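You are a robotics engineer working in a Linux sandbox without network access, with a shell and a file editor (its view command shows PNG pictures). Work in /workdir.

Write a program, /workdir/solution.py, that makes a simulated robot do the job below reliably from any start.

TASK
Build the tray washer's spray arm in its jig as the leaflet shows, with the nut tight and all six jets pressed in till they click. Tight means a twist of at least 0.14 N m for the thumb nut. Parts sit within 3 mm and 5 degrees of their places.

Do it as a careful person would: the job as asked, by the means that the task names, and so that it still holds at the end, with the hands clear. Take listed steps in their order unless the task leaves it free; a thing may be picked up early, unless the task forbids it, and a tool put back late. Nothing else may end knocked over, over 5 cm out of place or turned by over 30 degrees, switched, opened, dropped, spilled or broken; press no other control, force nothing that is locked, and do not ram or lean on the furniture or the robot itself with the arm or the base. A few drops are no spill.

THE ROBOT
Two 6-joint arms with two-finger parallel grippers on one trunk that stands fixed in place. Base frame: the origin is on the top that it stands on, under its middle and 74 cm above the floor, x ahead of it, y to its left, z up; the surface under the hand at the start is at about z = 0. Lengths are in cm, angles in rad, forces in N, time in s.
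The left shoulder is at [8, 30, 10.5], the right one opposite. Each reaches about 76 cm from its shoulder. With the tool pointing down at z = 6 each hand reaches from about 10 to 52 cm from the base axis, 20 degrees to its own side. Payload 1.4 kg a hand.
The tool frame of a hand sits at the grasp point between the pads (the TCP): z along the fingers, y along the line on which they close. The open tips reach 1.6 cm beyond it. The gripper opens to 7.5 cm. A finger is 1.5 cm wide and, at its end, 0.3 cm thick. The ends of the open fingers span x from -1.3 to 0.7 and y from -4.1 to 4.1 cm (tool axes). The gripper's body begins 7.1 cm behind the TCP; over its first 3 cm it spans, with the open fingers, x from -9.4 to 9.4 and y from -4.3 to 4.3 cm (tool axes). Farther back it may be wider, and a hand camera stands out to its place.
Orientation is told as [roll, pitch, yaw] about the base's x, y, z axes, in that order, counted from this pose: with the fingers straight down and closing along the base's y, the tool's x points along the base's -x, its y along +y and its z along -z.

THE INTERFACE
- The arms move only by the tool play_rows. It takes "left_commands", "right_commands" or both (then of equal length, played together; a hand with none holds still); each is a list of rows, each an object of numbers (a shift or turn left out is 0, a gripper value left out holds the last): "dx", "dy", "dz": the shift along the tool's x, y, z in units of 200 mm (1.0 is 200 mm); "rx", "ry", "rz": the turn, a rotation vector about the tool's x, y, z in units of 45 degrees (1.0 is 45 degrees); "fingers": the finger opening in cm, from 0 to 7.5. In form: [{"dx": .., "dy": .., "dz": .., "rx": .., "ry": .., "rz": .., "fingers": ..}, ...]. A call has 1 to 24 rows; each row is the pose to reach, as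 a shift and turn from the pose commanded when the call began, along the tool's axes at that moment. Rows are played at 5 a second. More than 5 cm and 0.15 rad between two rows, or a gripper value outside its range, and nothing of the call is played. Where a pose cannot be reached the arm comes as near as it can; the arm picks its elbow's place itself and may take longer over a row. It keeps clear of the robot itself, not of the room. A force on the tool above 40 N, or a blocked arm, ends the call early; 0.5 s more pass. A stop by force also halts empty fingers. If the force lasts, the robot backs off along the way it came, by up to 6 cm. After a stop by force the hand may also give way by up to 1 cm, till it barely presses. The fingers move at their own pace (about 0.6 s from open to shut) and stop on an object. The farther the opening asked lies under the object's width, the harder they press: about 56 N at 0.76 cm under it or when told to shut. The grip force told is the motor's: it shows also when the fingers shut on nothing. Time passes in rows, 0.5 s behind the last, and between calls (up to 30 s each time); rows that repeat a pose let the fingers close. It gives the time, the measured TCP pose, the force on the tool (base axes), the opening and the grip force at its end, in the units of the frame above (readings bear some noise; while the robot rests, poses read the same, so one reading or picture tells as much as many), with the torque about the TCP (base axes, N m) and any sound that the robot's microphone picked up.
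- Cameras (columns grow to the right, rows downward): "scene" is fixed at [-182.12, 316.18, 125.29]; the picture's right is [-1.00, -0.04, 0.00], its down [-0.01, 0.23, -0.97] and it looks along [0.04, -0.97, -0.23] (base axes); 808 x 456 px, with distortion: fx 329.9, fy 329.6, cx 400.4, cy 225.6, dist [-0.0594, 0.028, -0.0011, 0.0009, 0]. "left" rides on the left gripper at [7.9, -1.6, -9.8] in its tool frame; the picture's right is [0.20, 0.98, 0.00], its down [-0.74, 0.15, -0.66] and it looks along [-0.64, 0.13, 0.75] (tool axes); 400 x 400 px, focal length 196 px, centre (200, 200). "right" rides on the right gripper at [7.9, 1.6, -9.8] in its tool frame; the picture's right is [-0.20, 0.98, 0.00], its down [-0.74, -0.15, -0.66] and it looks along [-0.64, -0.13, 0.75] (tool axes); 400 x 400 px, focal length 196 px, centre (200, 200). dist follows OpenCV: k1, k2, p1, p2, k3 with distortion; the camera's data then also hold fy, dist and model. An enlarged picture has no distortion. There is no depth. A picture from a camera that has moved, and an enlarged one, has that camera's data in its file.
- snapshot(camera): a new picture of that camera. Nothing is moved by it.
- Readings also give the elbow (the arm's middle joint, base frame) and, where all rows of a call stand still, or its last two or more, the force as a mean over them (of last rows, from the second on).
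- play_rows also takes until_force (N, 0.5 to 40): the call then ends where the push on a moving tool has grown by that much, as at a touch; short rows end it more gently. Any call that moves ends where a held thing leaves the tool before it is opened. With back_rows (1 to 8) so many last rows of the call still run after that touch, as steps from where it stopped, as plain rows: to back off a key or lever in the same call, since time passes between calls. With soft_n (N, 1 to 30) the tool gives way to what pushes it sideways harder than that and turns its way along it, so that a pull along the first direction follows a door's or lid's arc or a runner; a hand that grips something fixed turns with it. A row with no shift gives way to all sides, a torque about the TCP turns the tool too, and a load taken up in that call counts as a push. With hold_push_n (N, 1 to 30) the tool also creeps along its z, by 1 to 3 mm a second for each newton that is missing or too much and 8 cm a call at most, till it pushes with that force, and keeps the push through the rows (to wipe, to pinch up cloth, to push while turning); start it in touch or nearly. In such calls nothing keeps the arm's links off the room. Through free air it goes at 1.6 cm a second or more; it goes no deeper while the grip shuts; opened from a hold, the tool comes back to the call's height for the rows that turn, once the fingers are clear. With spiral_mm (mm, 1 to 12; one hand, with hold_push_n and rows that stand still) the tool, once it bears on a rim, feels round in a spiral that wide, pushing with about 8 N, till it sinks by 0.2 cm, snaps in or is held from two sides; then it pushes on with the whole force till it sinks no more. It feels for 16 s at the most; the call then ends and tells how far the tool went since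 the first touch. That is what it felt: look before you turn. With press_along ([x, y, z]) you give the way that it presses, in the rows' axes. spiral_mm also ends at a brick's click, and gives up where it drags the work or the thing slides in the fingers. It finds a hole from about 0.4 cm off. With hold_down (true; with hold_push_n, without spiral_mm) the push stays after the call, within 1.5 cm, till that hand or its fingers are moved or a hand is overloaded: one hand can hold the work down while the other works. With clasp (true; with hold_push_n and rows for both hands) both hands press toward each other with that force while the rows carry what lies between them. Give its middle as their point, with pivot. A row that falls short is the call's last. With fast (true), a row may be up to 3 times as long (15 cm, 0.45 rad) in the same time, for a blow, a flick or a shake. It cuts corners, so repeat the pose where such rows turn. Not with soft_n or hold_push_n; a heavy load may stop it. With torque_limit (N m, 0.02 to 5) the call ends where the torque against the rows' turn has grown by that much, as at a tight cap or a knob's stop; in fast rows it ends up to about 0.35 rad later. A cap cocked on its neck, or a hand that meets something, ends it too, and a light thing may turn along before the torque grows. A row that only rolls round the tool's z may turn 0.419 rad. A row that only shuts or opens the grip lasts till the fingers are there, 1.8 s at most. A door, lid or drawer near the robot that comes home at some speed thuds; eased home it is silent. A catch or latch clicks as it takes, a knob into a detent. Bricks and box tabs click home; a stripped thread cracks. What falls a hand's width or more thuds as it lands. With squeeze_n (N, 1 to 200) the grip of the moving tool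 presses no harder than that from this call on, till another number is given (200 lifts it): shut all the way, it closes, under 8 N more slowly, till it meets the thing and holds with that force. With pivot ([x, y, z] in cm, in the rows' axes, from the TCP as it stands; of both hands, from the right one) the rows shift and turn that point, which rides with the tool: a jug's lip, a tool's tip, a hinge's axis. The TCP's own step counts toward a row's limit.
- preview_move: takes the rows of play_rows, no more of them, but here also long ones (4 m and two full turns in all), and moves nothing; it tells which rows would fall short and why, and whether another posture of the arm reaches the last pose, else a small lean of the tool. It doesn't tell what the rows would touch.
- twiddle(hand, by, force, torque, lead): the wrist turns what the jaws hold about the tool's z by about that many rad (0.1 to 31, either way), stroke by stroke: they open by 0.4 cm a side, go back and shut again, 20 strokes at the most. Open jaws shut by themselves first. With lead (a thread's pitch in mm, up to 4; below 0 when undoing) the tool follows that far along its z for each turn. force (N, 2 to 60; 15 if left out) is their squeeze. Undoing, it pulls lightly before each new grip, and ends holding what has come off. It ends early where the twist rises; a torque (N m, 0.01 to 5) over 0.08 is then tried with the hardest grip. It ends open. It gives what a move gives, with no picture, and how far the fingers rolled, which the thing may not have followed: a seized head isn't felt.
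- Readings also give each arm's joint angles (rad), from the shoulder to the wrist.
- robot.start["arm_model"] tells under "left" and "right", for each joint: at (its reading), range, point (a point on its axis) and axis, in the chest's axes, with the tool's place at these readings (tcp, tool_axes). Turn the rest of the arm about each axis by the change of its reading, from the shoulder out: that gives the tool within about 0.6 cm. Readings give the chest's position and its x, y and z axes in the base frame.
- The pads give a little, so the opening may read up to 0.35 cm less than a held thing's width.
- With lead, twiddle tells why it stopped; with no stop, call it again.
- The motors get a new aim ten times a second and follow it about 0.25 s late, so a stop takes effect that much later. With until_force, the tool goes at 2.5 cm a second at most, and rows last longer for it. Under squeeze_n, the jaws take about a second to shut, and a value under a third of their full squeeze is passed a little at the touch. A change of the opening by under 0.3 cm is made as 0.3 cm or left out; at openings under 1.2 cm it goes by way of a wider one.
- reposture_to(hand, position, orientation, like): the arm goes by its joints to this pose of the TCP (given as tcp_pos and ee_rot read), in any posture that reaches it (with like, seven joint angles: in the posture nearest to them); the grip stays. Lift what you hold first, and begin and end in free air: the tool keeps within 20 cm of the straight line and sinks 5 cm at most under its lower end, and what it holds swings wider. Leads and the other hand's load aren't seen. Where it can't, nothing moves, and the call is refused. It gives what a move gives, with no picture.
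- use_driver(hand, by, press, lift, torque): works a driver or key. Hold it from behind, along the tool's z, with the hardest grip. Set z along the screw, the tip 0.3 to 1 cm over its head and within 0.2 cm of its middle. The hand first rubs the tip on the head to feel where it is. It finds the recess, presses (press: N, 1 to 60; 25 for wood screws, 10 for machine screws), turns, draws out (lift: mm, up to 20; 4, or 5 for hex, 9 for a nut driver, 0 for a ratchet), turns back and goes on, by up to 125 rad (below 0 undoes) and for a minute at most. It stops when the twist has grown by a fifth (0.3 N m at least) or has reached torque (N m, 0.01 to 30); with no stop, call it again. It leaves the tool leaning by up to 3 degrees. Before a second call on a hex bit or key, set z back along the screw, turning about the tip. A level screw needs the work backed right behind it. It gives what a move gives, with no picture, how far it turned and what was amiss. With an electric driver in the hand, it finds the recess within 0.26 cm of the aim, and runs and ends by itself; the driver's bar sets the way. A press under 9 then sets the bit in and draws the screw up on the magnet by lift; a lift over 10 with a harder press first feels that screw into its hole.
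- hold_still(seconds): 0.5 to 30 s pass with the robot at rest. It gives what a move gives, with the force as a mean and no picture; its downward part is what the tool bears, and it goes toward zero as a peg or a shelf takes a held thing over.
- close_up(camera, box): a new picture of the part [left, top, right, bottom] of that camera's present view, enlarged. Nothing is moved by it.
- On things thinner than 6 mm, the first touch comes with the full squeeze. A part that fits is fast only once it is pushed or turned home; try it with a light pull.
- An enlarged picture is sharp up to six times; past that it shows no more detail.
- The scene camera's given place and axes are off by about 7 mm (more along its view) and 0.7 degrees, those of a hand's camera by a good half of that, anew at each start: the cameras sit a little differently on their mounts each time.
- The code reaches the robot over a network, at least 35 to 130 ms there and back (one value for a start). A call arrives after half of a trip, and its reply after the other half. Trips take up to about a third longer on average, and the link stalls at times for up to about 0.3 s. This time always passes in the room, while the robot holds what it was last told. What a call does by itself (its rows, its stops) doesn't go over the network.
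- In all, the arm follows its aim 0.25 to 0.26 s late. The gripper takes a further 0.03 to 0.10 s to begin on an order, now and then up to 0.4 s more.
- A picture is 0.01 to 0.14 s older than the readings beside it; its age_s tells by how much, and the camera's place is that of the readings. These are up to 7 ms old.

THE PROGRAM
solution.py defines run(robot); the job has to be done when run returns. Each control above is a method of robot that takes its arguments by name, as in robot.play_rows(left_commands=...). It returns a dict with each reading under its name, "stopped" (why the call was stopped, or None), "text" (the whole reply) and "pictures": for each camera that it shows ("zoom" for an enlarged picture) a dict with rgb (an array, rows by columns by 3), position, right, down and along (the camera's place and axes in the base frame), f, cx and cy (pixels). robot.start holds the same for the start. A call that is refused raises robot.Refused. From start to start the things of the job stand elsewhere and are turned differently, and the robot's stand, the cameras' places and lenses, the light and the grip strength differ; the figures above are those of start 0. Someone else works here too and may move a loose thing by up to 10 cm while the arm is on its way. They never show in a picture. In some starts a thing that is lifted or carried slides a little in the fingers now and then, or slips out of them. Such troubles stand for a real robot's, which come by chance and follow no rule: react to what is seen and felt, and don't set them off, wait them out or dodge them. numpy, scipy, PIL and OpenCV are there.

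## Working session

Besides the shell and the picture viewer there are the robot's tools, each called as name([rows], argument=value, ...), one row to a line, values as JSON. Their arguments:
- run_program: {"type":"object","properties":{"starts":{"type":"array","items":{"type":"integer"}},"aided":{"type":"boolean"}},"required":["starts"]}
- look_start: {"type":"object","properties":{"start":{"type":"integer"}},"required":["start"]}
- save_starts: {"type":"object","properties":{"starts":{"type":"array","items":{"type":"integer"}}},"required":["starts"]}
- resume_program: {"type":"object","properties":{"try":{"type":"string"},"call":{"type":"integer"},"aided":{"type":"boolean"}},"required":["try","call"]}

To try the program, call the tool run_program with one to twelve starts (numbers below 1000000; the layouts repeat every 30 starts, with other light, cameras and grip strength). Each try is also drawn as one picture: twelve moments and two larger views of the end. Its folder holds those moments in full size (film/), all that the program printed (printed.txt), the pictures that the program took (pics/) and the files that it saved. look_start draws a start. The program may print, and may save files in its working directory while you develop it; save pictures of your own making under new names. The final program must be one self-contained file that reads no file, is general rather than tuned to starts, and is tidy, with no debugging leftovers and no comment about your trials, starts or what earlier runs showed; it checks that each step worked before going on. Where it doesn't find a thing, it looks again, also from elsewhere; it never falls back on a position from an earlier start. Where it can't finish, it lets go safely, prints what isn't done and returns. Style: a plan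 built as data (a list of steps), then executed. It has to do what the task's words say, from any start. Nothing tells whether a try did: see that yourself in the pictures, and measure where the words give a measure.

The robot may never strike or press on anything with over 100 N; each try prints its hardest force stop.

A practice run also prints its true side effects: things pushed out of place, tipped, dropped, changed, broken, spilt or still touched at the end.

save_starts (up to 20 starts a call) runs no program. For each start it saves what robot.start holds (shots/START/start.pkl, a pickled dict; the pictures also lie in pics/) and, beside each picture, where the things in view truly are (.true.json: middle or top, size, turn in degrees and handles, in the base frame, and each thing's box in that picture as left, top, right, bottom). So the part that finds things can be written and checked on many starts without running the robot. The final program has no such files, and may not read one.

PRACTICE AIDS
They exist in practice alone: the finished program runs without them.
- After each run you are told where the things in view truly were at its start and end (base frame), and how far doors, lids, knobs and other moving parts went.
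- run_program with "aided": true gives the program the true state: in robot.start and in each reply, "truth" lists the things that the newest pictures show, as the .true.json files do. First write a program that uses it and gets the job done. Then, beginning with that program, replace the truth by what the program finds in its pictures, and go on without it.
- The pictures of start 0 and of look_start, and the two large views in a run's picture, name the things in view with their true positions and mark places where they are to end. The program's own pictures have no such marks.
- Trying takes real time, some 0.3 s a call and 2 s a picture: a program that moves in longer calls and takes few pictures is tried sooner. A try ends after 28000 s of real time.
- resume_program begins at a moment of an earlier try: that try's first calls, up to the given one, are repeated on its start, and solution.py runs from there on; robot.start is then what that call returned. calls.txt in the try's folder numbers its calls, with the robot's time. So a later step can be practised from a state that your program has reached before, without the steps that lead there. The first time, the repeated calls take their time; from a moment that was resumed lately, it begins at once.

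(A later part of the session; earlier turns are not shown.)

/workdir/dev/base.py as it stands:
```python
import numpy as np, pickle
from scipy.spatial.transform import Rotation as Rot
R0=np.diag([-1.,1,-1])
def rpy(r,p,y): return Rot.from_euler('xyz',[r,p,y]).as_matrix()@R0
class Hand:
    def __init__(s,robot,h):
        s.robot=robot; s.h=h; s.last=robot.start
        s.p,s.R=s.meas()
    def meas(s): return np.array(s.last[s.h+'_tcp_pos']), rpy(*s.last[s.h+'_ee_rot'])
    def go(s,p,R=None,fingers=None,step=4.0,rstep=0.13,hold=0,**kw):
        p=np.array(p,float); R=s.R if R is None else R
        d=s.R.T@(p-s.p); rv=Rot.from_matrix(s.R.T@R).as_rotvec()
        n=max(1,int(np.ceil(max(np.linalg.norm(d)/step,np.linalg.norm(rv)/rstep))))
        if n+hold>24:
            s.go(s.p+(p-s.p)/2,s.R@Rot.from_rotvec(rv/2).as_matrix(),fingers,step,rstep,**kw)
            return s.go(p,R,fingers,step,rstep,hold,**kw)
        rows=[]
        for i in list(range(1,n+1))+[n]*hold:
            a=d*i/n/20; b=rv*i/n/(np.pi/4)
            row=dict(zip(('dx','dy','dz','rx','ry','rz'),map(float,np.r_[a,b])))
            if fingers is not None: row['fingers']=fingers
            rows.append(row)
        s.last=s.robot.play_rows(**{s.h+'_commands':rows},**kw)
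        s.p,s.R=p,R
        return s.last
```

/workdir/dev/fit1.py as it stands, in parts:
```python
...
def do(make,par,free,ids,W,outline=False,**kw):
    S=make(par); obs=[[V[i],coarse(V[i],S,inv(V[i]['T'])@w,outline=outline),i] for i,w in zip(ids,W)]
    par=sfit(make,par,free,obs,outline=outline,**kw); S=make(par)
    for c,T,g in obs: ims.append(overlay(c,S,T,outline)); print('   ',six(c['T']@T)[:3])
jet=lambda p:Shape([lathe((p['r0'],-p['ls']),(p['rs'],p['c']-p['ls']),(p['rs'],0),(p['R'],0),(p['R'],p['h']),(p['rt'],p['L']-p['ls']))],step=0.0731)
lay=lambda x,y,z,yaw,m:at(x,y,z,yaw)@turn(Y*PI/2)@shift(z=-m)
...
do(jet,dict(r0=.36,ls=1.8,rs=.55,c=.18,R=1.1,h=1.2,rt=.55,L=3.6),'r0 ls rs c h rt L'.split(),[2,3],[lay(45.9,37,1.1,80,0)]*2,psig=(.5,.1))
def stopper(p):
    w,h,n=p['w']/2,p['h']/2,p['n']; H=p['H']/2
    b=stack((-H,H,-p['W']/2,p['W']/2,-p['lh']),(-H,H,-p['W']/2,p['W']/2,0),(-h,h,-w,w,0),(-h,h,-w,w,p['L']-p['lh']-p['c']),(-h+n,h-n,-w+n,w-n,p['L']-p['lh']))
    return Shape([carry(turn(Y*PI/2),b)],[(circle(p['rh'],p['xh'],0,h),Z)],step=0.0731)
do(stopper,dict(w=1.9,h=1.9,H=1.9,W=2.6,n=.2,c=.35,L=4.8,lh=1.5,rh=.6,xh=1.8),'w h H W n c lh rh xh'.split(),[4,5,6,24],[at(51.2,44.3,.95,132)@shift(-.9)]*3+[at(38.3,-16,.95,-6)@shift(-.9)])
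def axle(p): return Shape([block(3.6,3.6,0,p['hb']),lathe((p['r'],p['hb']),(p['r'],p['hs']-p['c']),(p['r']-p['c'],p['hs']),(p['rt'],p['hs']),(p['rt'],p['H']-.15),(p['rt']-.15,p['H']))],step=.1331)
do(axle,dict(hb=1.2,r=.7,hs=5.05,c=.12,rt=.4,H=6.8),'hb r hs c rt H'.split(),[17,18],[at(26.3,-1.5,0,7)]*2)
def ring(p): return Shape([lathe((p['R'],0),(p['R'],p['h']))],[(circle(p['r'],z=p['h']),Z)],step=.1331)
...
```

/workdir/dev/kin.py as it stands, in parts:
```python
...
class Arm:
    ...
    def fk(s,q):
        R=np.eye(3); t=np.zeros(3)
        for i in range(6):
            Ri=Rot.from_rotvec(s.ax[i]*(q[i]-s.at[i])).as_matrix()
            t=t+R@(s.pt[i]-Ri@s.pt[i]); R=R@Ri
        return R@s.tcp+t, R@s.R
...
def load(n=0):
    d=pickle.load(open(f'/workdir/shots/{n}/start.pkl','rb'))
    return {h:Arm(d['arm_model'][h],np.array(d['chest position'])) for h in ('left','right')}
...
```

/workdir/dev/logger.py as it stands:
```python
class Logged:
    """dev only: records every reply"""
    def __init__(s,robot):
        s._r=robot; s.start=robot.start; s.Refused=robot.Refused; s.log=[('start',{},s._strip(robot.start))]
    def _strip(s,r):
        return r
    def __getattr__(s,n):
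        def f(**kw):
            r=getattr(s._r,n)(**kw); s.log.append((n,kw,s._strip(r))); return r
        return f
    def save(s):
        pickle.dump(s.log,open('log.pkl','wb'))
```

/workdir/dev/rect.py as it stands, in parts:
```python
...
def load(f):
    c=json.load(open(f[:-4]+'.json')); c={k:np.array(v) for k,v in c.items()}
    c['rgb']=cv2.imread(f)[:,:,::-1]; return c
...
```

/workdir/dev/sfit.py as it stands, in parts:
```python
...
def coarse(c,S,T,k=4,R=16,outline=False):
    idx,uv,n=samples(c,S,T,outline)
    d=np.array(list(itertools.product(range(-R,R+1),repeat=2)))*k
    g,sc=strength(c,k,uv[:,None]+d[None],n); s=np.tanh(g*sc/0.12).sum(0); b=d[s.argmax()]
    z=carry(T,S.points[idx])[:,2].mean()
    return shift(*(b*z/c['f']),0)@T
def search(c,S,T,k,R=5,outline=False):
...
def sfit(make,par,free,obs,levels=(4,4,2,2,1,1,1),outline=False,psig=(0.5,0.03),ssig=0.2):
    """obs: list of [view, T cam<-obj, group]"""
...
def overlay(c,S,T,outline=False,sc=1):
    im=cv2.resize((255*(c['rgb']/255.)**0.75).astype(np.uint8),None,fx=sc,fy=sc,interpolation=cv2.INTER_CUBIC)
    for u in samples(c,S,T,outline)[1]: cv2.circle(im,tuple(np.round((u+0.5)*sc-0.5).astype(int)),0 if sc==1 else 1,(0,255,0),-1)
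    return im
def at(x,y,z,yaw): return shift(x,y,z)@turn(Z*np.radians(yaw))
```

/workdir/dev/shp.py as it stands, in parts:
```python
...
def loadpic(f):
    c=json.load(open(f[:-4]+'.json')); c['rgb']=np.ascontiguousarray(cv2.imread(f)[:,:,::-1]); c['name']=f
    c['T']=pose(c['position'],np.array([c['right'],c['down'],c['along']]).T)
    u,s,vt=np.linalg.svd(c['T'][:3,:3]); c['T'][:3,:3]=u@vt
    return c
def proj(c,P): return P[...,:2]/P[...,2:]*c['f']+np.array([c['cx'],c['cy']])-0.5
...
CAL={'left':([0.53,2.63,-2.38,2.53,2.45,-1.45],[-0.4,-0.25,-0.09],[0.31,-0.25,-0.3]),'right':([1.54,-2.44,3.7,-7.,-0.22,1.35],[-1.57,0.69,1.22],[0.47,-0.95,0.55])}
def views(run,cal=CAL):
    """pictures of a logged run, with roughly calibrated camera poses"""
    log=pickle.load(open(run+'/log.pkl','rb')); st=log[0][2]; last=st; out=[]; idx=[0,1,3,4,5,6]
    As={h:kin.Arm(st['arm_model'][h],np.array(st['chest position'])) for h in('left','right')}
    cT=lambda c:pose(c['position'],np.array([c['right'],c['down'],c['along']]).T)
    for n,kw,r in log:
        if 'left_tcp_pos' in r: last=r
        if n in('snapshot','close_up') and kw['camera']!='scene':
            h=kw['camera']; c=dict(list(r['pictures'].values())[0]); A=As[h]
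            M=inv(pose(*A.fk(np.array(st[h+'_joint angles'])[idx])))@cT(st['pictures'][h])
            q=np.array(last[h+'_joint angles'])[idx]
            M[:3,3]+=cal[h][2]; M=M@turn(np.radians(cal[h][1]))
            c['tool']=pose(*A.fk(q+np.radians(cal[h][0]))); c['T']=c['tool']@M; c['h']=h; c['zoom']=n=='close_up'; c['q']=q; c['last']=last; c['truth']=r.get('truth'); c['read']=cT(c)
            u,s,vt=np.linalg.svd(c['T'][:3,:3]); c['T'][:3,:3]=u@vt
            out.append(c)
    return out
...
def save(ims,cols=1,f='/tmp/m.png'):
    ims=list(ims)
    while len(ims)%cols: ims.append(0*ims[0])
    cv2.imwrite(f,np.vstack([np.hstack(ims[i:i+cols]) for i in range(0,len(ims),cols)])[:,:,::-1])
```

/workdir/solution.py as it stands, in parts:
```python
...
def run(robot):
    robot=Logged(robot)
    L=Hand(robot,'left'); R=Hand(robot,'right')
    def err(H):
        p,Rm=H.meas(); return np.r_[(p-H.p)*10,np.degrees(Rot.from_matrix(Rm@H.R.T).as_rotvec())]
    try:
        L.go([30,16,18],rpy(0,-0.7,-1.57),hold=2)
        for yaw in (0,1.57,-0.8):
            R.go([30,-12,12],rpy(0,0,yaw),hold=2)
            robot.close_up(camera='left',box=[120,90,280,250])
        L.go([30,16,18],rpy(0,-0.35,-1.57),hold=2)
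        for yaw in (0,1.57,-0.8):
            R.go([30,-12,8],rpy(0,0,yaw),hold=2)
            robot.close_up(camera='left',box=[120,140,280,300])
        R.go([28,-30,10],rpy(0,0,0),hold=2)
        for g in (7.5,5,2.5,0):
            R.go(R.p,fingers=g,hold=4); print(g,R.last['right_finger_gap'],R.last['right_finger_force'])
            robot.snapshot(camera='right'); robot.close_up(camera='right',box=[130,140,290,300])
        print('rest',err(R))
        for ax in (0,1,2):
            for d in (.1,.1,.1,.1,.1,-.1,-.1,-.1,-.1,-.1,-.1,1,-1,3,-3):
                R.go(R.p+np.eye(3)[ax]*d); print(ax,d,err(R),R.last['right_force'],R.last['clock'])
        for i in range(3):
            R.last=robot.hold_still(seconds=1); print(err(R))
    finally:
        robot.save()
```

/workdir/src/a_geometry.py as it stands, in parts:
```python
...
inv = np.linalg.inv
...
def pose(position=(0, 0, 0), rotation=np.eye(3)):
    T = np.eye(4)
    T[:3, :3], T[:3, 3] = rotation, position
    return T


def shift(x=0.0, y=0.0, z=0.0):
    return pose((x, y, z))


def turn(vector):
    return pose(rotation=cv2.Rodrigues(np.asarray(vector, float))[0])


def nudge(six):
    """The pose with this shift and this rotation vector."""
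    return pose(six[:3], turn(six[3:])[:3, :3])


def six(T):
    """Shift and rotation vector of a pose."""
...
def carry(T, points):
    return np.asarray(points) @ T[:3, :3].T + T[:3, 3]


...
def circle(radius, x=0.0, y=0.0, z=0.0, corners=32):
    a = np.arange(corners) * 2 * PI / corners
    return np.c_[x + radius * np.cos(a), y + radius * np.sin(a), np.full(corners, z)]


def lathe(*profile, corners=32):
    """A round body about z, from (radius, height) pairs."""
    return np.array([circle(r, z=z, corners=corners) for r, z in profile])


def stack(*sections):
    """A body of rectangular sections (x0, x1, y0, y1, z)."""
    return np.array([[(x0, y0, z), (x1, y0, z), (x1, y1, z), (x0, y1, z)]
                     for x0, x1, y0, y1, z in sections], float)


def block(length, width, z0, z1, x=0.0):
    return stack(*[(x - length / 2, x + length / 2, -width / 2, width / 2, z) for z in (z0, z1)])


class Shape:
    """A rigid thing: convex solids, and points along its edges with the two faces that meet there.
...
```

View /tmp/m.png

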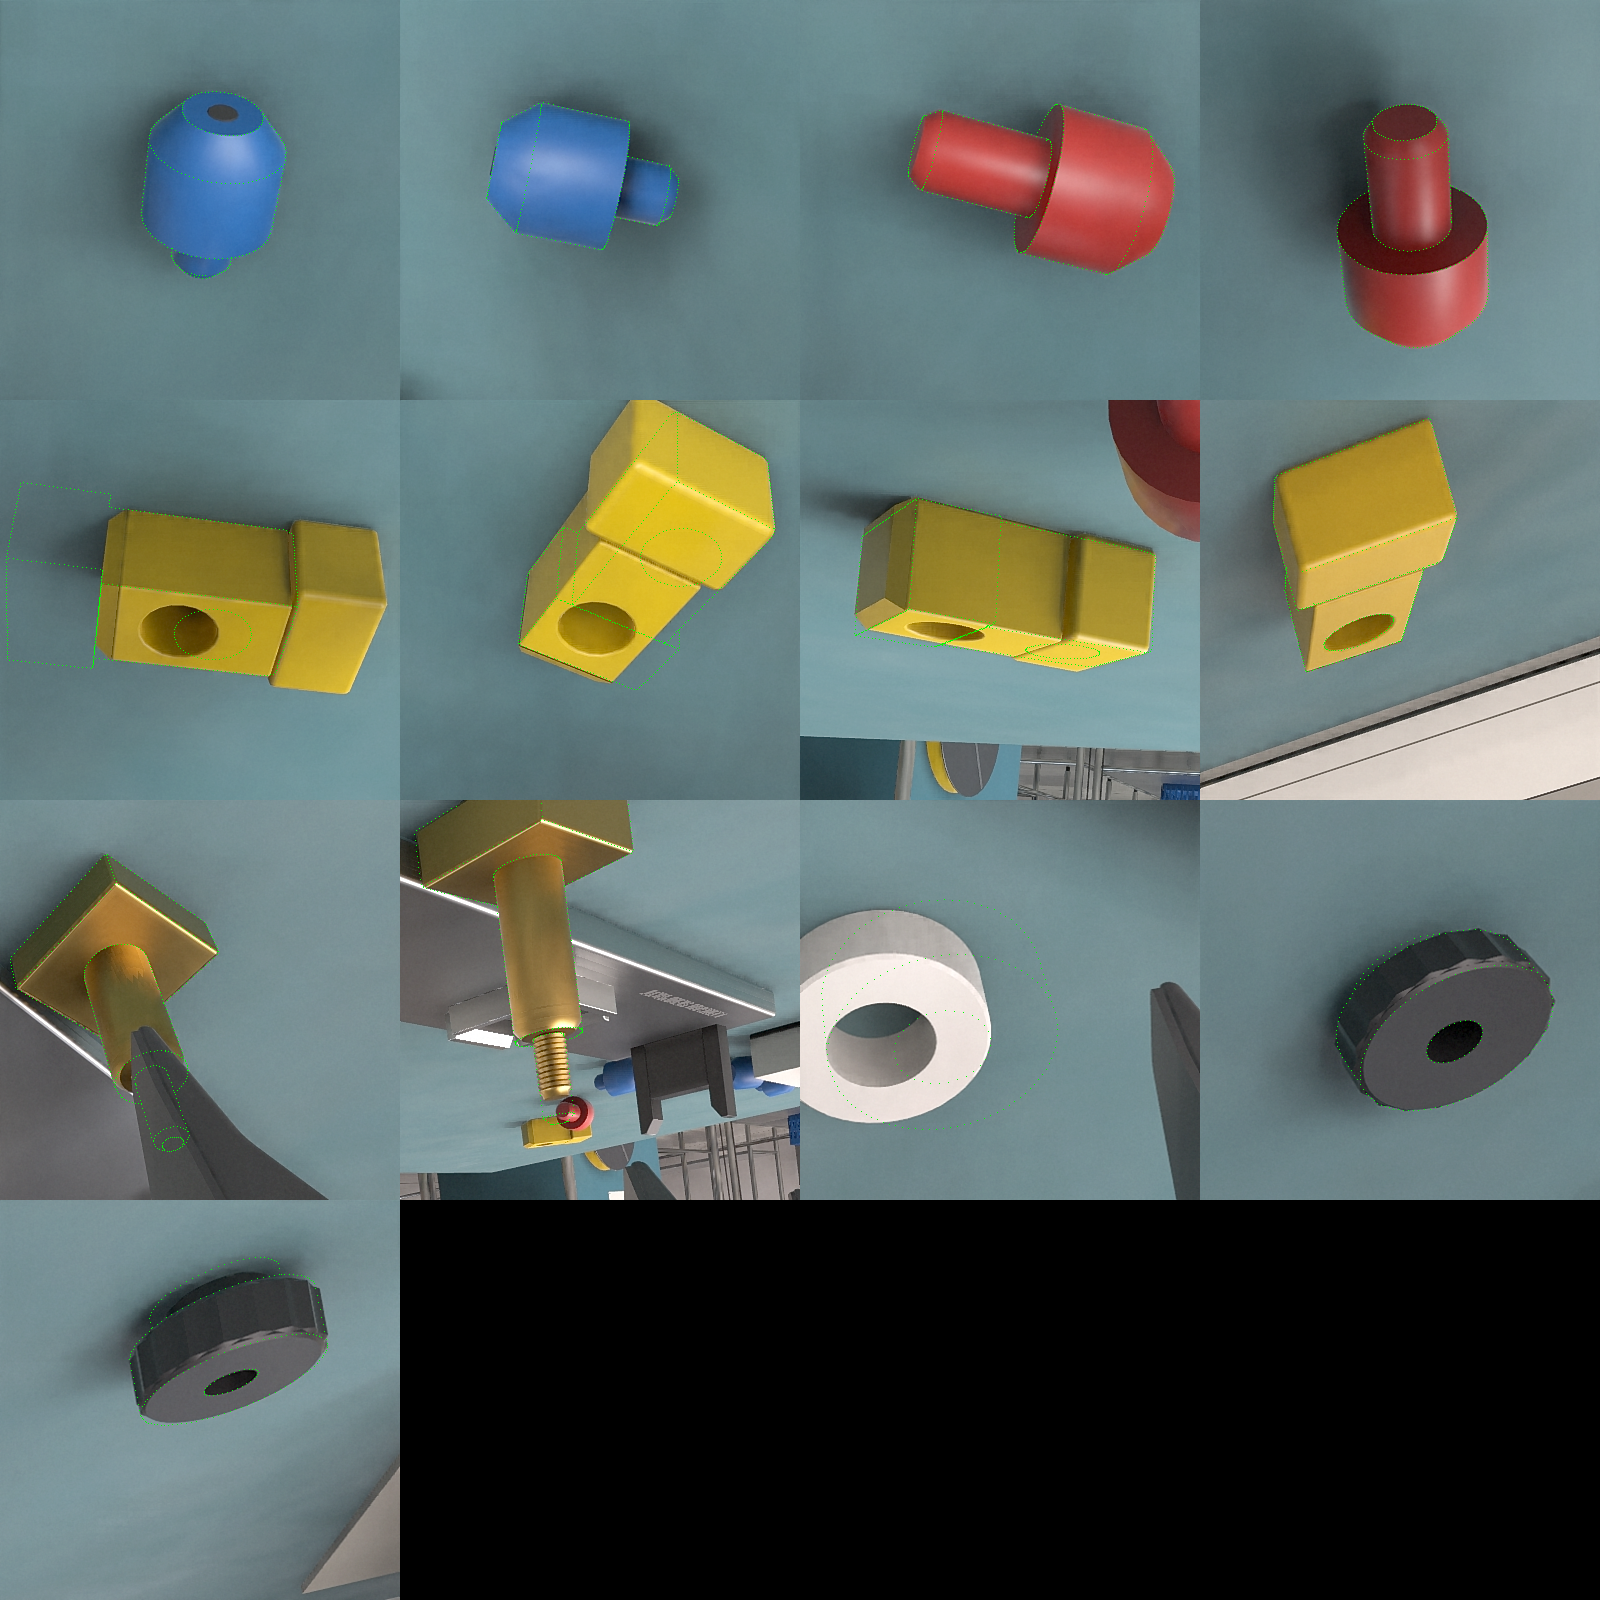

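```bash
cd /workdir; python3 - <<'EOF'
src=open('dev/fit1.py').read()
head=src[:src.index('jet=lambda')]
exec(head)
exec(src[src.index('def stopper'):src.index('do(stopper')])
do(stopper,dict(w=1.94,h=1.9,H=1.9,W=2.6,n=.2,c=.3,L=4.8,lh=1.5,rh=.67,xh=1.9),'w h H W n c lh rh xh'.split(),[4,5,6,24],[at(51.2,44.3,.95,-48)@shift(-.9)]*3+[at(38.3,-16,.95,-6)@shift(-.9)])
def axle(p): return Shape([block(3.6,3.6,0,p['hb']),lathe((p['r'],p['hb']),(p['r'],p['hs']-p['c']),(p['r']-p['c'],p['hs']),(p['rt'],p['hs']),(p['rt'],p['H']-.15),(p['rt']-.15,p['H']))],step=.1331)
m=np.zeros((400,400),np.uint8); cv2.fillPoly(m,[np.array([[125,220],[160,220],[400,400],[140,400]])],1); V[17]['mask']=m
do(axle,dict(hb=1.3,r=.78,hs=5.1,c=.15,rt=.39,H=6.8),'hb r hs c rt H'.split(),[17,18],[at(26.3,-1.5,0,7)]*2,psig=(1,.05))
def ring(p): return Shape([lathe((p['R'],0),(p['R'],p['h']))],[(circle(p['r'],z=p['h']),Z)],step=.0731)
do(ring,dict(R=1.6,h=1.2,r=.8),'R r'.split(),[19],[at(17.6,-15.2,0,7)],psig=(1,.05))
def nut(p): return Shape([lathe((p['rc'],0),(p['rc'],p['hc']),(p['R'],p['hc']),(p['R'],1.6))],[(circle(p['r'],z=1.6),Z)],step=.0731)
do(nut,dict(R=1.47,hc=.5,rc=.85,r=.4),'r hc rc'.split(),[22,23],[at(44.9,-27,0,7)]*2,psig=(1,.05))
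save([cv2.resize(i,(300,300),interpolation=cv2.INTER_AREA) for i in ims],5)
EOF
cat > dev/fit2.py <<'EOF'
exec(open('/workdir/dev/sfit.py').read())
V=[c for c in views('runs/007_start0') if c['zoom']]; V6=views('runs/006_start0')
def gmask(c):
    m=cv2.inRange(cv2.cvtColor(c['rgb'],cv2.COLOR_RGB2GRAY),0,255)*0
    pl={'left':[[(143,160),(125,310),(245,310),(243,180),(262,180),(340,260),(345,400),(20,400),(22,250),(125,165)]],'right':[[(150,180),(165,310),(280,310),(252,160),(275,165),(375,255),(375,400),(60,400),(65,280),(135,190)]]}
    cv2.fillPoly(m,[np.array(pl[c['h']][0])],1); return cv2.dilate(m,np.ones((7,7)))
for c in V6: c['mask']=gmask(c)
def jig(p):
    b=[block(p['L'],p['W'],0,p['H'])]
    for k in range(4):
        a,o=p['pi'],p['po']
        b.append(carry(turn(Z*k*PI/2),stack((a,o,-p['pl'],p['pl'],p['H']),(a,o,-p['pl'],p['pl'],p['pz0']),(p['pt'],o,-p['pl'],p['pl'],p['pz']))))
    for k in (0,PI):
        x0,x1=p['x0'],p['x1']; R=turn(Z*k)
        b.append(carry(R,stack((x0,x1,-p['ei'],p['ei'],p['H']),(x0,x1,-p['ei'],p['ei'],p['rz']))))
        for s in(1,-1): b.append(carry(R,stack((x0,x1,p['ei'],p['eo'],p['H']),(x0,x1,p['ei'],p['eo'],p['ez0']),(x0,x1,p['et'],p['eo'],p['ez']))*[1,s,1]))
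        b.append(carry(R,stack((p['L']/2,p['tx'],-p['tw'],p['tw'],0),(p['L']/2,p['tx'],-p['tw'],p['tw'],p['tz']))))
    return Shape(b,step=.1731)
if __name__=='__main__':
  par=dict(L=30,W=8,H=1.2,pi=1.88,po=2.45,pl=1.88,pz0=1.7,pz=2.0,pt=2.2,x0=13.0,x1=14,ei=1.4,eo=2.0,rz=3.55,ez0=4.7,ez=5.3,et=1.8,tx=17,tw=1.2,tz=.3)
  S=jig(par); W=at(32.15,8.3,0,90)
  obs=[[V[i],coarse(V[i],S,inv(V[i]['T'])@W,k=4,R=14),i if i not in(11,12,13,26) else {26:25}.get(i,10)] for i in (8,9,10,11,12,14,15,25,26)]
  for o in obs:
    o[2]=id(o)
  obs+=[[V6[i],coarse(V6[i],S,inv(V6[i]['T'])@W,k=1,R=8),i] for i in (2,3,4,5,15,16,17,18,19,20,21,22,23,24)]
  par=sfit(jig,par,[],obs,levels=(3,2),psig=(1,.03))
  for it in range(2): par=sfit(jig,par,[k for k in par if k!='L'],obs,levels=(2,2,1,1,1),psig=(1,.03))
  S=jig(par); save([overlay(c,S,T) for c,T,g in obs[:9]+obs[13:16]],4,'/tmp/m1.png')
  pickle.dump((par,[(o[0]['q'],o[0]['h'],o[1]) for o in obs]),open('/tmp/jigfit.pkl','wb'))
EOF
python3 dev/fit2.py
```

```text
res 0.27 w=1.914(5) h=1.881(5) H=1.797(6) W=2.553(6) n=0.156(5) c=0.306(13) lh=1.495(3) rh=0.669(3) xh=1.878(5)
    [50.458 45.701  0.455]
    [50.093 45.515  0.461]
    [50.857 45.406  0.672]
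    [ 39.169 -16.369  -0.839]
res 0.3 hb=1.339(12) r=0.815(3) hs=5.384(24) c=0.002(9) rt=0.374(7) H=7.456(31)
    [27.848 -1.487 -0.908]
    [28.078 -0.578 -1.783]
res 1.15 R=1.580(78) r=0.889(50)
    [ 17.131 -14.886  -0.498]
res 0.37 r=0.436(4) hc=0.492(7) rc=0.868(12)
    [ 46.068 -26.245  -0.7  ]
    [ 46.8   -26.07   -1.709]
res 0.96 
res 0.34 W=7.968(10) H=0.899(15) pi=1.880(4) po=2.489(4) pl=1.869(4) pz0=1.501(15) pz=1.866(16) pt=2.138(4) x0=12.952(6) x1=14.148(5) ei=1.393(3) eo=2.099(3) rz=3.494(16) ez0=4.419(18) ez=5.043(17) et=1.804(4) tx=17.316(7) tw=1.164(4) tz=0.094(15)
res 0.35 W=7.927(9) H=0.821(11) pi=1.883(3) po=2.492(4) pl=1.873(4) pz0=1.438(12) pz=1.810(12) pt=2.139(4) x0=12.941(6) x1=14.134(4) ei=1.396(3) eo=2.106(3) rz=3.424(13) ez0=4.355(15) ez=4.991(14) et=1.806(4) tx=17.315(6) tw=1.183(4) tz=0.010(12)
```

View /tmp/m.png

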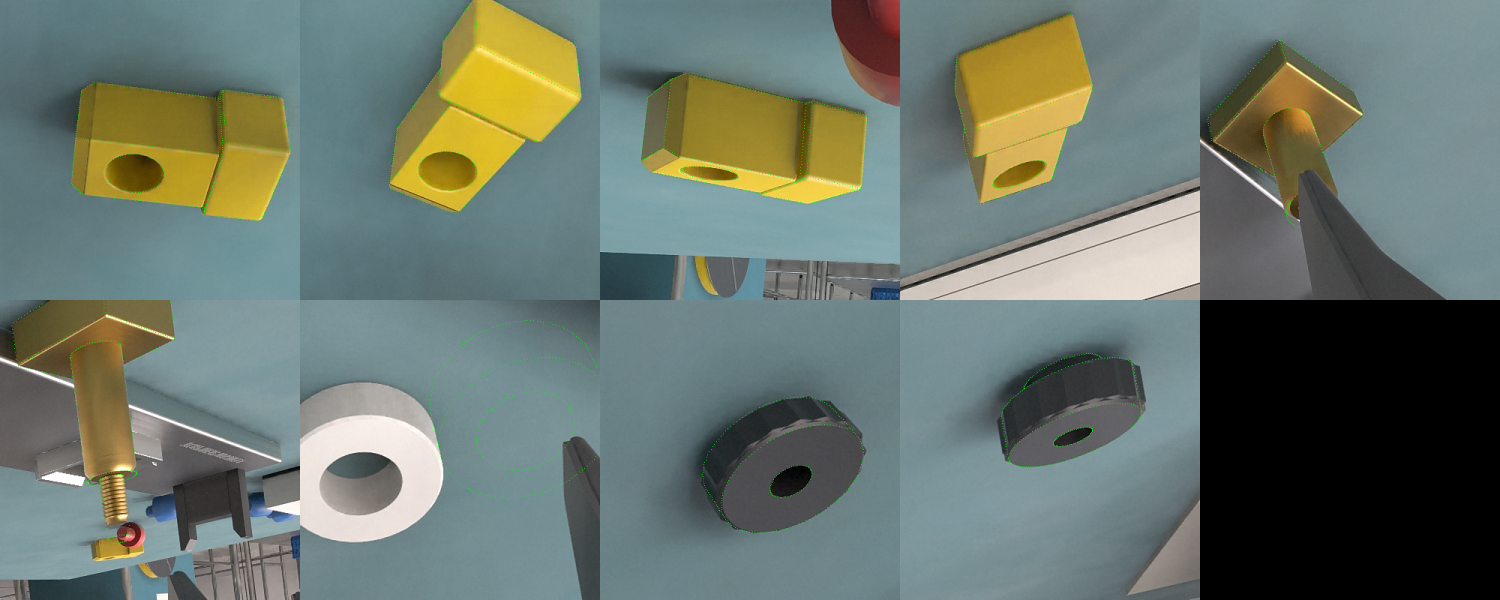

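View /tmp/m1.png

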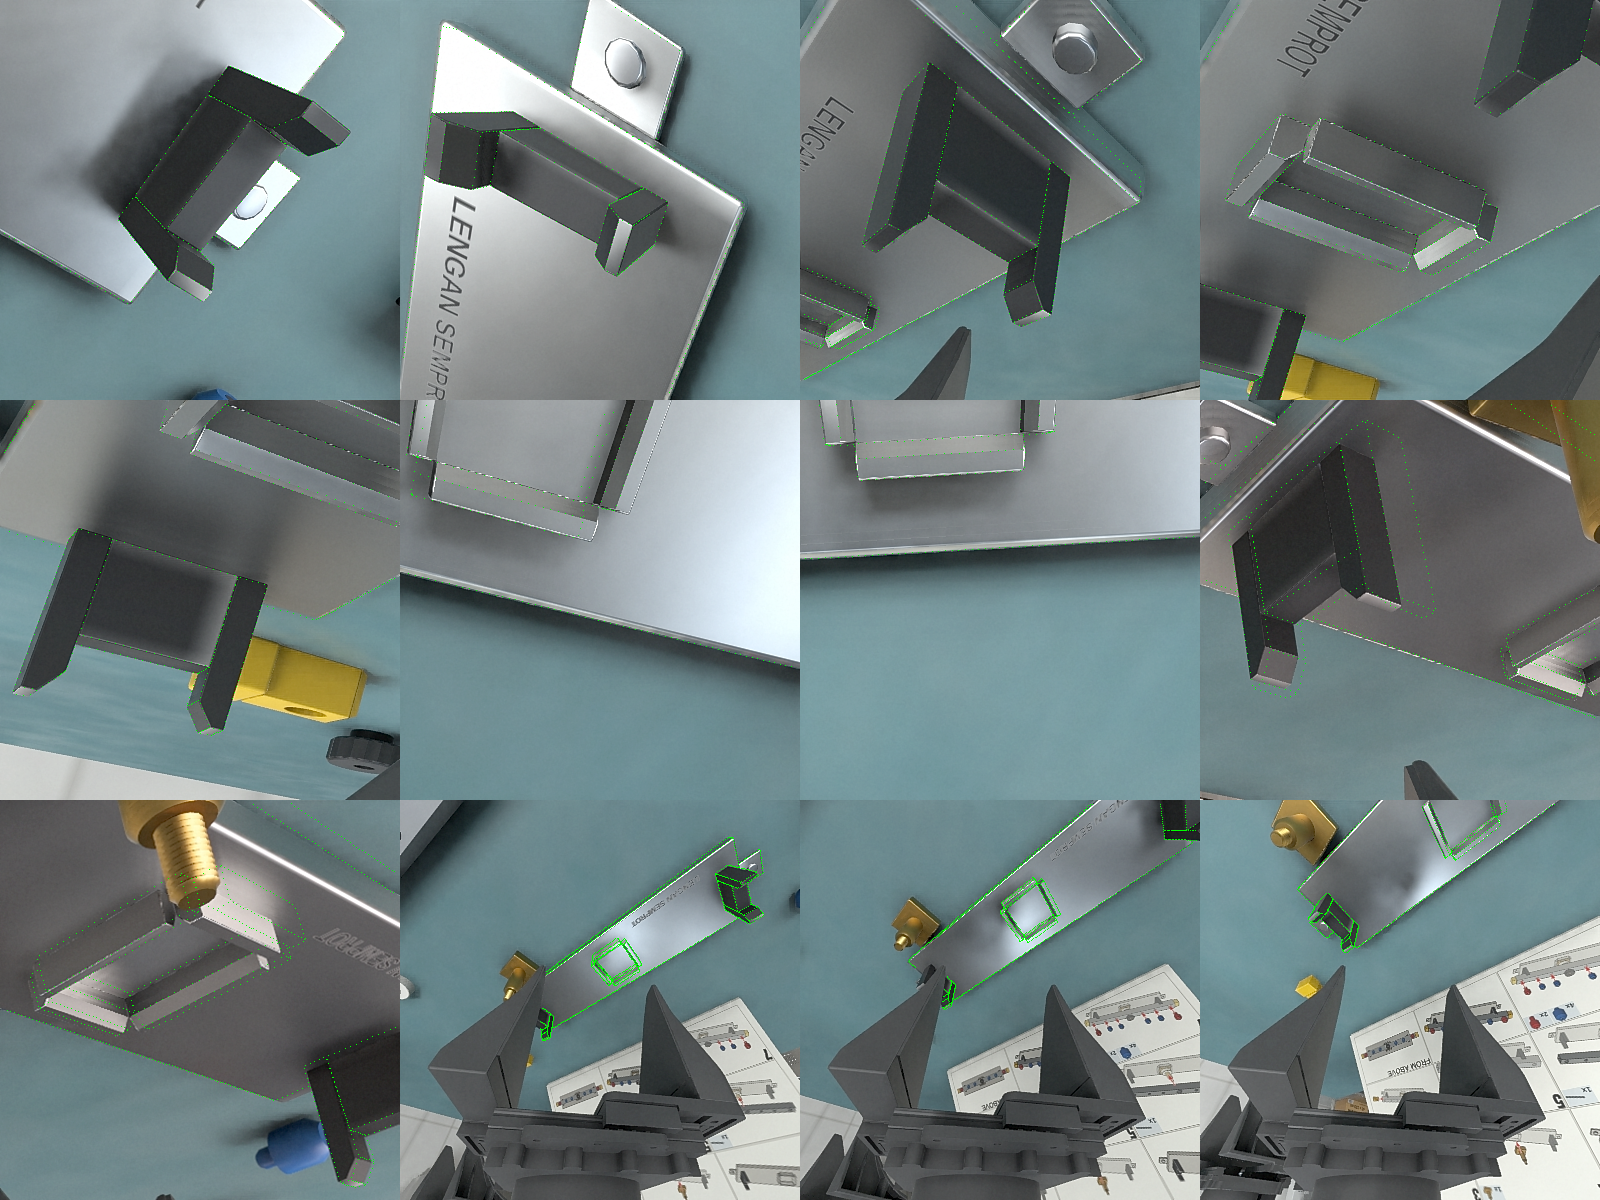

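```bash
cd /workdir
cat dev/base.py dev/logger.py > solution.py; cat >> solution.py <<'EOF'
def run(robot):
    robot=Logged(robot)
    L=Hand(robot,'left'); R=Hand(robot,'right')
    try:
        L.go([24,14,16],rpy(0,-0.75,-1.57),hold=2)
        for yaw in (0,1.57,-1.57):
            R.go([27,-10,11],rpy(0,0,yaw),fingers=3,hold=4)
            robot.close_up(camera='left',box=[150,160,280,290])
            robot.close_up(camera='left',box=[180,165,246,231])
        R.go([24,-30,12],rpy(0,0,0),hold=2)
        L.go([24,30,12],rpy(0,0,0),hold=2)
        for g in (7.5,5,3,1.5,0):
            for H in (L,R):
                H.go(H.p,fingers=g,hold=4)
                robot.snapshot(camera=H.h); robot.close_up(camera=H.h,box=[130,140,270,280])
    finally:
        robot.save()
EOF
```

```text
(no output)
```

run_program(starts=[0], aided=true)

```text
start 0: the program ran to its end; ended at 43 s after 43 calls; force stops 0; side effects: none; picture: runs/009_start0/film.png
truly, at the start (base frame, cm): spray tube middle [11.8, 1.8, 1.3], turned 87.0 degrees; end stopper middle [51.2, 44.3, 1.0], turned 132.0 degrees; end stopper middle [38.3, -16.0, 1.0], turned 174.0 degrees; thumb nut middle [44.9, -27.0, 0.8], turned 40.0 degrees; blue jet middle [38.9, 29.6, 1.0], turned -179.0 degrees; blue jet middle [35.2, 45.2, 1.0], turned -163.0 degrees; blue jet middle [34.9, 39.1, 1.0], turned -56.0 degrees; red jet middle [45.9, 37.0, 1.1], turned -100.0 degrees; jet holder middle [27.5, 40.0, 1.2], turned -90.0 degrees; leaflet middle [59.7, -0.3, 13.3], turned -91.0 degrees
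truly, at the end (base frame, cm): bearing ring middle [18.1, -15.9, 0.6], turned -141.0 degrees; spray tube middle [11.8, 1.8, 1.3], turned 87.0 degrees; end stopper middle [51.2, 44.3, 1.0], turned 132.0 degrees; end stopper middle [38.3, -16.0, 1.0], turned 174.0 degrees; thumb nut middle [44.9, -27.0, 0.8], turned 40.0 degrees; blue jet middle [18.7, 44.3, 1.0], turned -99.0 degrees; blue jet middle [35.2, 45.2, 1.0], turned -163.0 degrees; blue jet middle [34.9, 39.1, 1.0], turned -56.0 degrees; red jet middle [16.6, 31.7, 1.1], turned 68.0 degrees; jet holder middle [27.5, 40.0, 1.2], turned -90.0 degrees; leaflet middle [59.7, -0.3, 13.3], turned -91.0 degrees
```

```bash
cd /workdir; python3 - <<'EOF'
exec(open('/workdir/dev/shp.py').read())
V=views('runs/009_start0')
ims=[]
for i in (0,2):
    c=V[i]; l=c['last']; Tt=pose(l['right_tcp_pos'],kin.rpy(*l['right_ee_rot']))
    A=kin.load(0)['right']; Tt=pose(*A.fk(np.array(l['right_joint angles'])[[0,1,3,4,5,6]]+np.radians(CAL['right'][0])))
    res=45; a,z=np.meshgrid(np.arange(-8,8,1/res),np.arange(-12,3,1/res))
    P=np.stack([a,0*a+1.5,z],-1) if i==0 else np.stack([0*a,a,z],-1)
    uv=proj(c,carry(inv(c['T'])@Tt,P)).astype(np.float32)
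    im=(255*(cv2.remap(c['rgb'],uv[...,0],uv[...,1],cv2.INTER_CUBIC)/255.)**0.55).astype(np.uint8)
    for x in range(-8,8):
        for y in range(-12,3): cv2.circle(im,((x+8)*res,(y+12)*res),2,(255,0,0) if x%5==0 or y%5==0 else (255,255,0),-1)
    ims.append(im); print(six(inv(Tt)@c['T'])[:3])
save(ims,2)
EOF
```

```text
[ 3.882 36.034 -5.549]
[-36.088   4.401  -5.731]
```

View /tmp/m.png

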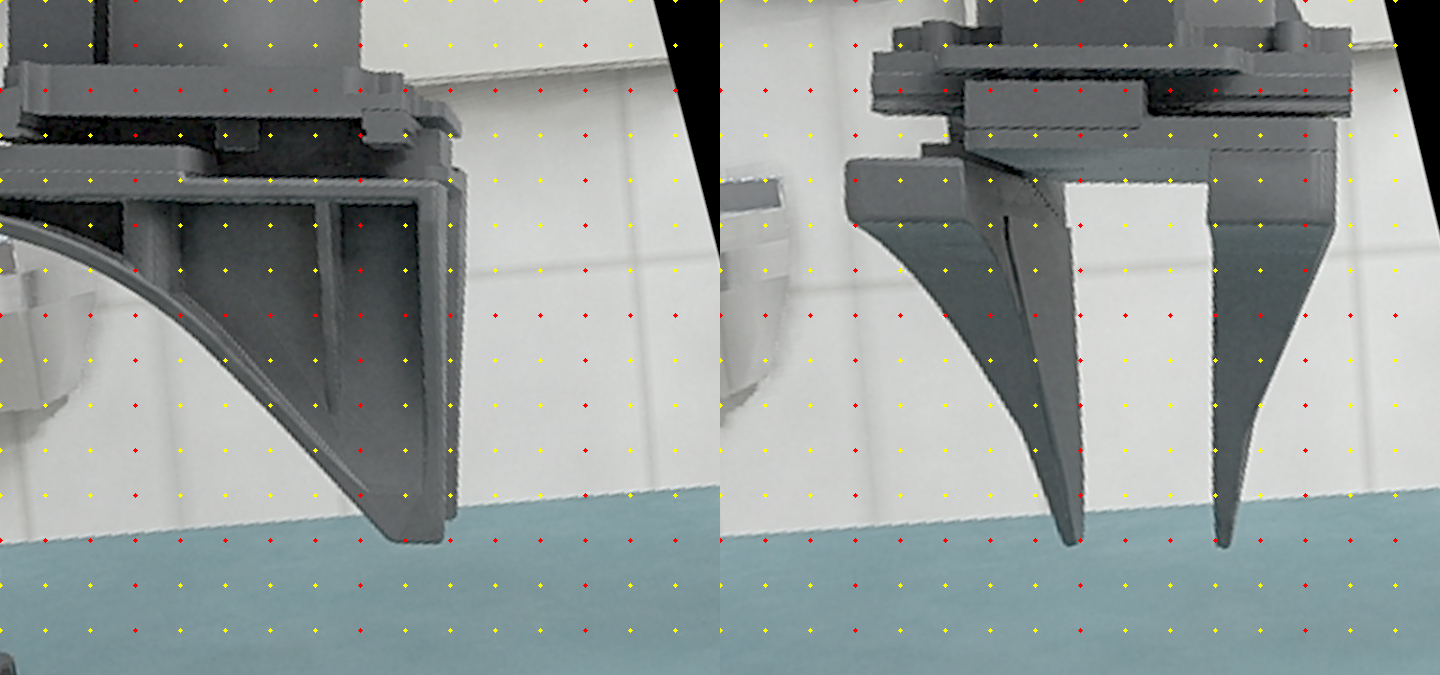

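```bash
cd /workdir; cat > dev/fit3.py <<'EOF'
exec(open('/workdir/dev/sfit.py').read())
V=views('runs/009_start0')[6:]
cT=lambda c:pose(c['position'],np.array([c['right'],c['down'],c['along']]).T)
def finger(p):
    secs=[(1.6,p['n0'],p['f0'],p['t0'],p['t0']),(p['z1'],p['n1'],p['f1'],p['t1'],p['t1']),(-3.5,p['n2'],-5.4,p['t2'],p['t2']),(p['z3'],p['n3'],-9.3,p['t3'],2.2),(-6.45,p['n3'],-9.3,p['t3'],2.2)]
    return np.array([[(f,0,z),(n,0,z),(n,t,z),(f,u,z)] for z,n,f,t,u in secs])
def hand(p,g): 
    F=finger(p)+[0,g/2+p['y0'],0]; return Shape([F,F*[1,-1,1]],step=.1131)
par=dict(n0=.7,f0=-.55,t0=.33,z1=-.75,n1=.7,f1=-2.65,t1=.8,n2=.7,t2=1.8,z3=-5.6,n3=.7,t3=2.5,y0=0)
items=[]
for c in V:
    l=c['last']; h=c['h']; M=inv(pose(l[h+'_tcp_pos'],kin.rpy(*l[h+'_ee_rot'])))@c['read']
    items.append([c,l[h+'_finger_gap'],h,inv(M)])
for n in range(1,15):
    st=pickle.load(open(f'shots/{n}/start.pkl','rb'))
    for h in('left','right'):
        c=dict(st['pictures'][h]); M=inv(pose(st[h+'_tcp_pos'],kin.rpy(*st[h+'_ee_rot'])))@cT(c); items.append([c,7.5,h+str(n),inv(M)])
print(inv(items[0][3]),inv(items[2][3]))
# joint fit: shape + one mount per camera
free='f0 t0 z1 n1 f1 t1 n2 t2 z3 n3 t3'.split()
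G=sorted({i[2] for i in items}); M0={}; 
for i in items: M0.setdefault(i[2],i[3])
M=dict(M0)
for i in items:
    if i[1]>7 and i[0]['f']<200: M[i[2]]=coarse(i[0],hand(par,7.5),M0[i[2]],k=1,R=16,outline=True)
for it,k in enumerate((3,3,3,2,2,2,1,1,1,1)):
    nx=len(free)+6*len(G); Js,rs,ws=[],[],[]; cache={}
    for c,g,key,_ in items:
        g=round(g,2)
        if g not in cache:
            S=hand(par,g); cache[g]=S,[(hand({**par,f:par[f]+1e-6},g).points-S.points)/1e-6 for f in free]
        S,dS=cache[g]; T=M[key]; idx,uv,n,w=search(c,S,T,k,outline=True)
        P=carry(T,S.points[idx]); m=np.c_[n,-(n*P[:,:2]).sum(1)/P[:,2]]*c['f']/P[:,2:]; m=m@T[:3,:3]; J=np.zeros((len(idx),nx))
        for i,d in enumerate(dS): J[:,i]=(m*d[idx]).sum(1)*(it>1)
        o=len(free)+6*G.index(key); J[:,o:o+3]=m; J[:,o+3:o+6]=np.cross(S.points[idx]-inv(T)[:3,3],m)
        Js.append(J); rs.append(((uv-proj(c,P))*n).sum(1)); ws.append(w*(S.points[idx,2]>-6.2)*np.minimum(1,S.lengths[idx]*c['f']/P[:,2]/8))
    J,r,w=map(np.concatenate,(Js,rs,ws)); x=np.zeros(nx)
    pw=np.r_[np.full(len(free),5),np.tile([2]*3+[130]*3,len(G))]**2
    def dev(g):
        A,B=inv(M0[g]),inv(M[g]); return -np.r_[B[:3,3]-A[:3,3],six(B@inv(A))[3:]]
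    x0=np.r_[np.zeros(len(free)),np.concatenate([dev(g) for g in G])]
    for s in (3,2,1.5,1,1):
        W=w/(1+((r-J@x)/(s*k))**2)**2/k**2; x=np.linalg.solve(J.T@(J*W[:,None])+np.diag(pw),J.T@(W*r)-pw*x0)
    for i,f in enumerate(free): par[f]+=x[i]
    for j,g in enumerate(G):
        d=x[len(free)+6*j:][:6]; e=inv(M[g])[:3,3]; M[g]=M[g]@pose(e)@nudge(d)@pose(-e)
print(np.median(np.abs(r-J@x)[w>0]),{k:round(float(v),3) for k,v in par.items()})
D=np.array([-dev(g) for g in G]); D[:,3:]*=57.3; print('mean',D.mean(0),'sd',D.std(0)); print([(g,d) for g,d in zip(G,D) if g in('left','right','left4','left9')])
save([overlay(items[i][0],hand(par,items[i][1]),M[items[i][2]],True) for i in (0,1,7,9,15,17,19,26)],4)
EOF
python3 dev/fit3.py
```

```text
[[ 0.202 -0.738 -0.643  7.869]
 [ 0.979  0.152  0.134 -1.654]
 [-0.001 -0.657  0.754 -9.807]
 [ 0.     0.     0.     1.   ]] [[-0.204 -0.739 -0.643  7.925]
 [ 0.979 -0.154 -0.133  1.476]
 [-0.001 -0.656  0.755 -9.793]
 [ 0.     0.     0.     1.   ]]
0.3641238335513791 {'n0': 0.7, 'f0': -0.544, 't0': 0.278, 'z1': -1.641, 'n1': 0.945, 'f1': -2.84, 't1': 0.715, 'n2': 1.065, 't2': 1.416, 'z3': -5.46, 'n3': 0.981, 't3': 2.277, 'y0': 0.0}
mean [ 0.039  0.09   0.193 -0.018  0.097 -0.002] sd [0.362 0.262 0.39  0.487 0.194 0.23 ]
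[('left', array([ 0.23 ,  0.342, -0.059,  1.141,  0.474,  0.431])), ('left4', array([ 0.106,  0.087,  0.381,  0.202, -0.084, -0.282])), ('left9', array([ 0.62 ,  0.644, -0.772, -0.108, -0.216, -0.081])), ('right', array([ 0.337, -0.244, -0.255, -0.691,  0.657, -0.239]))]
```

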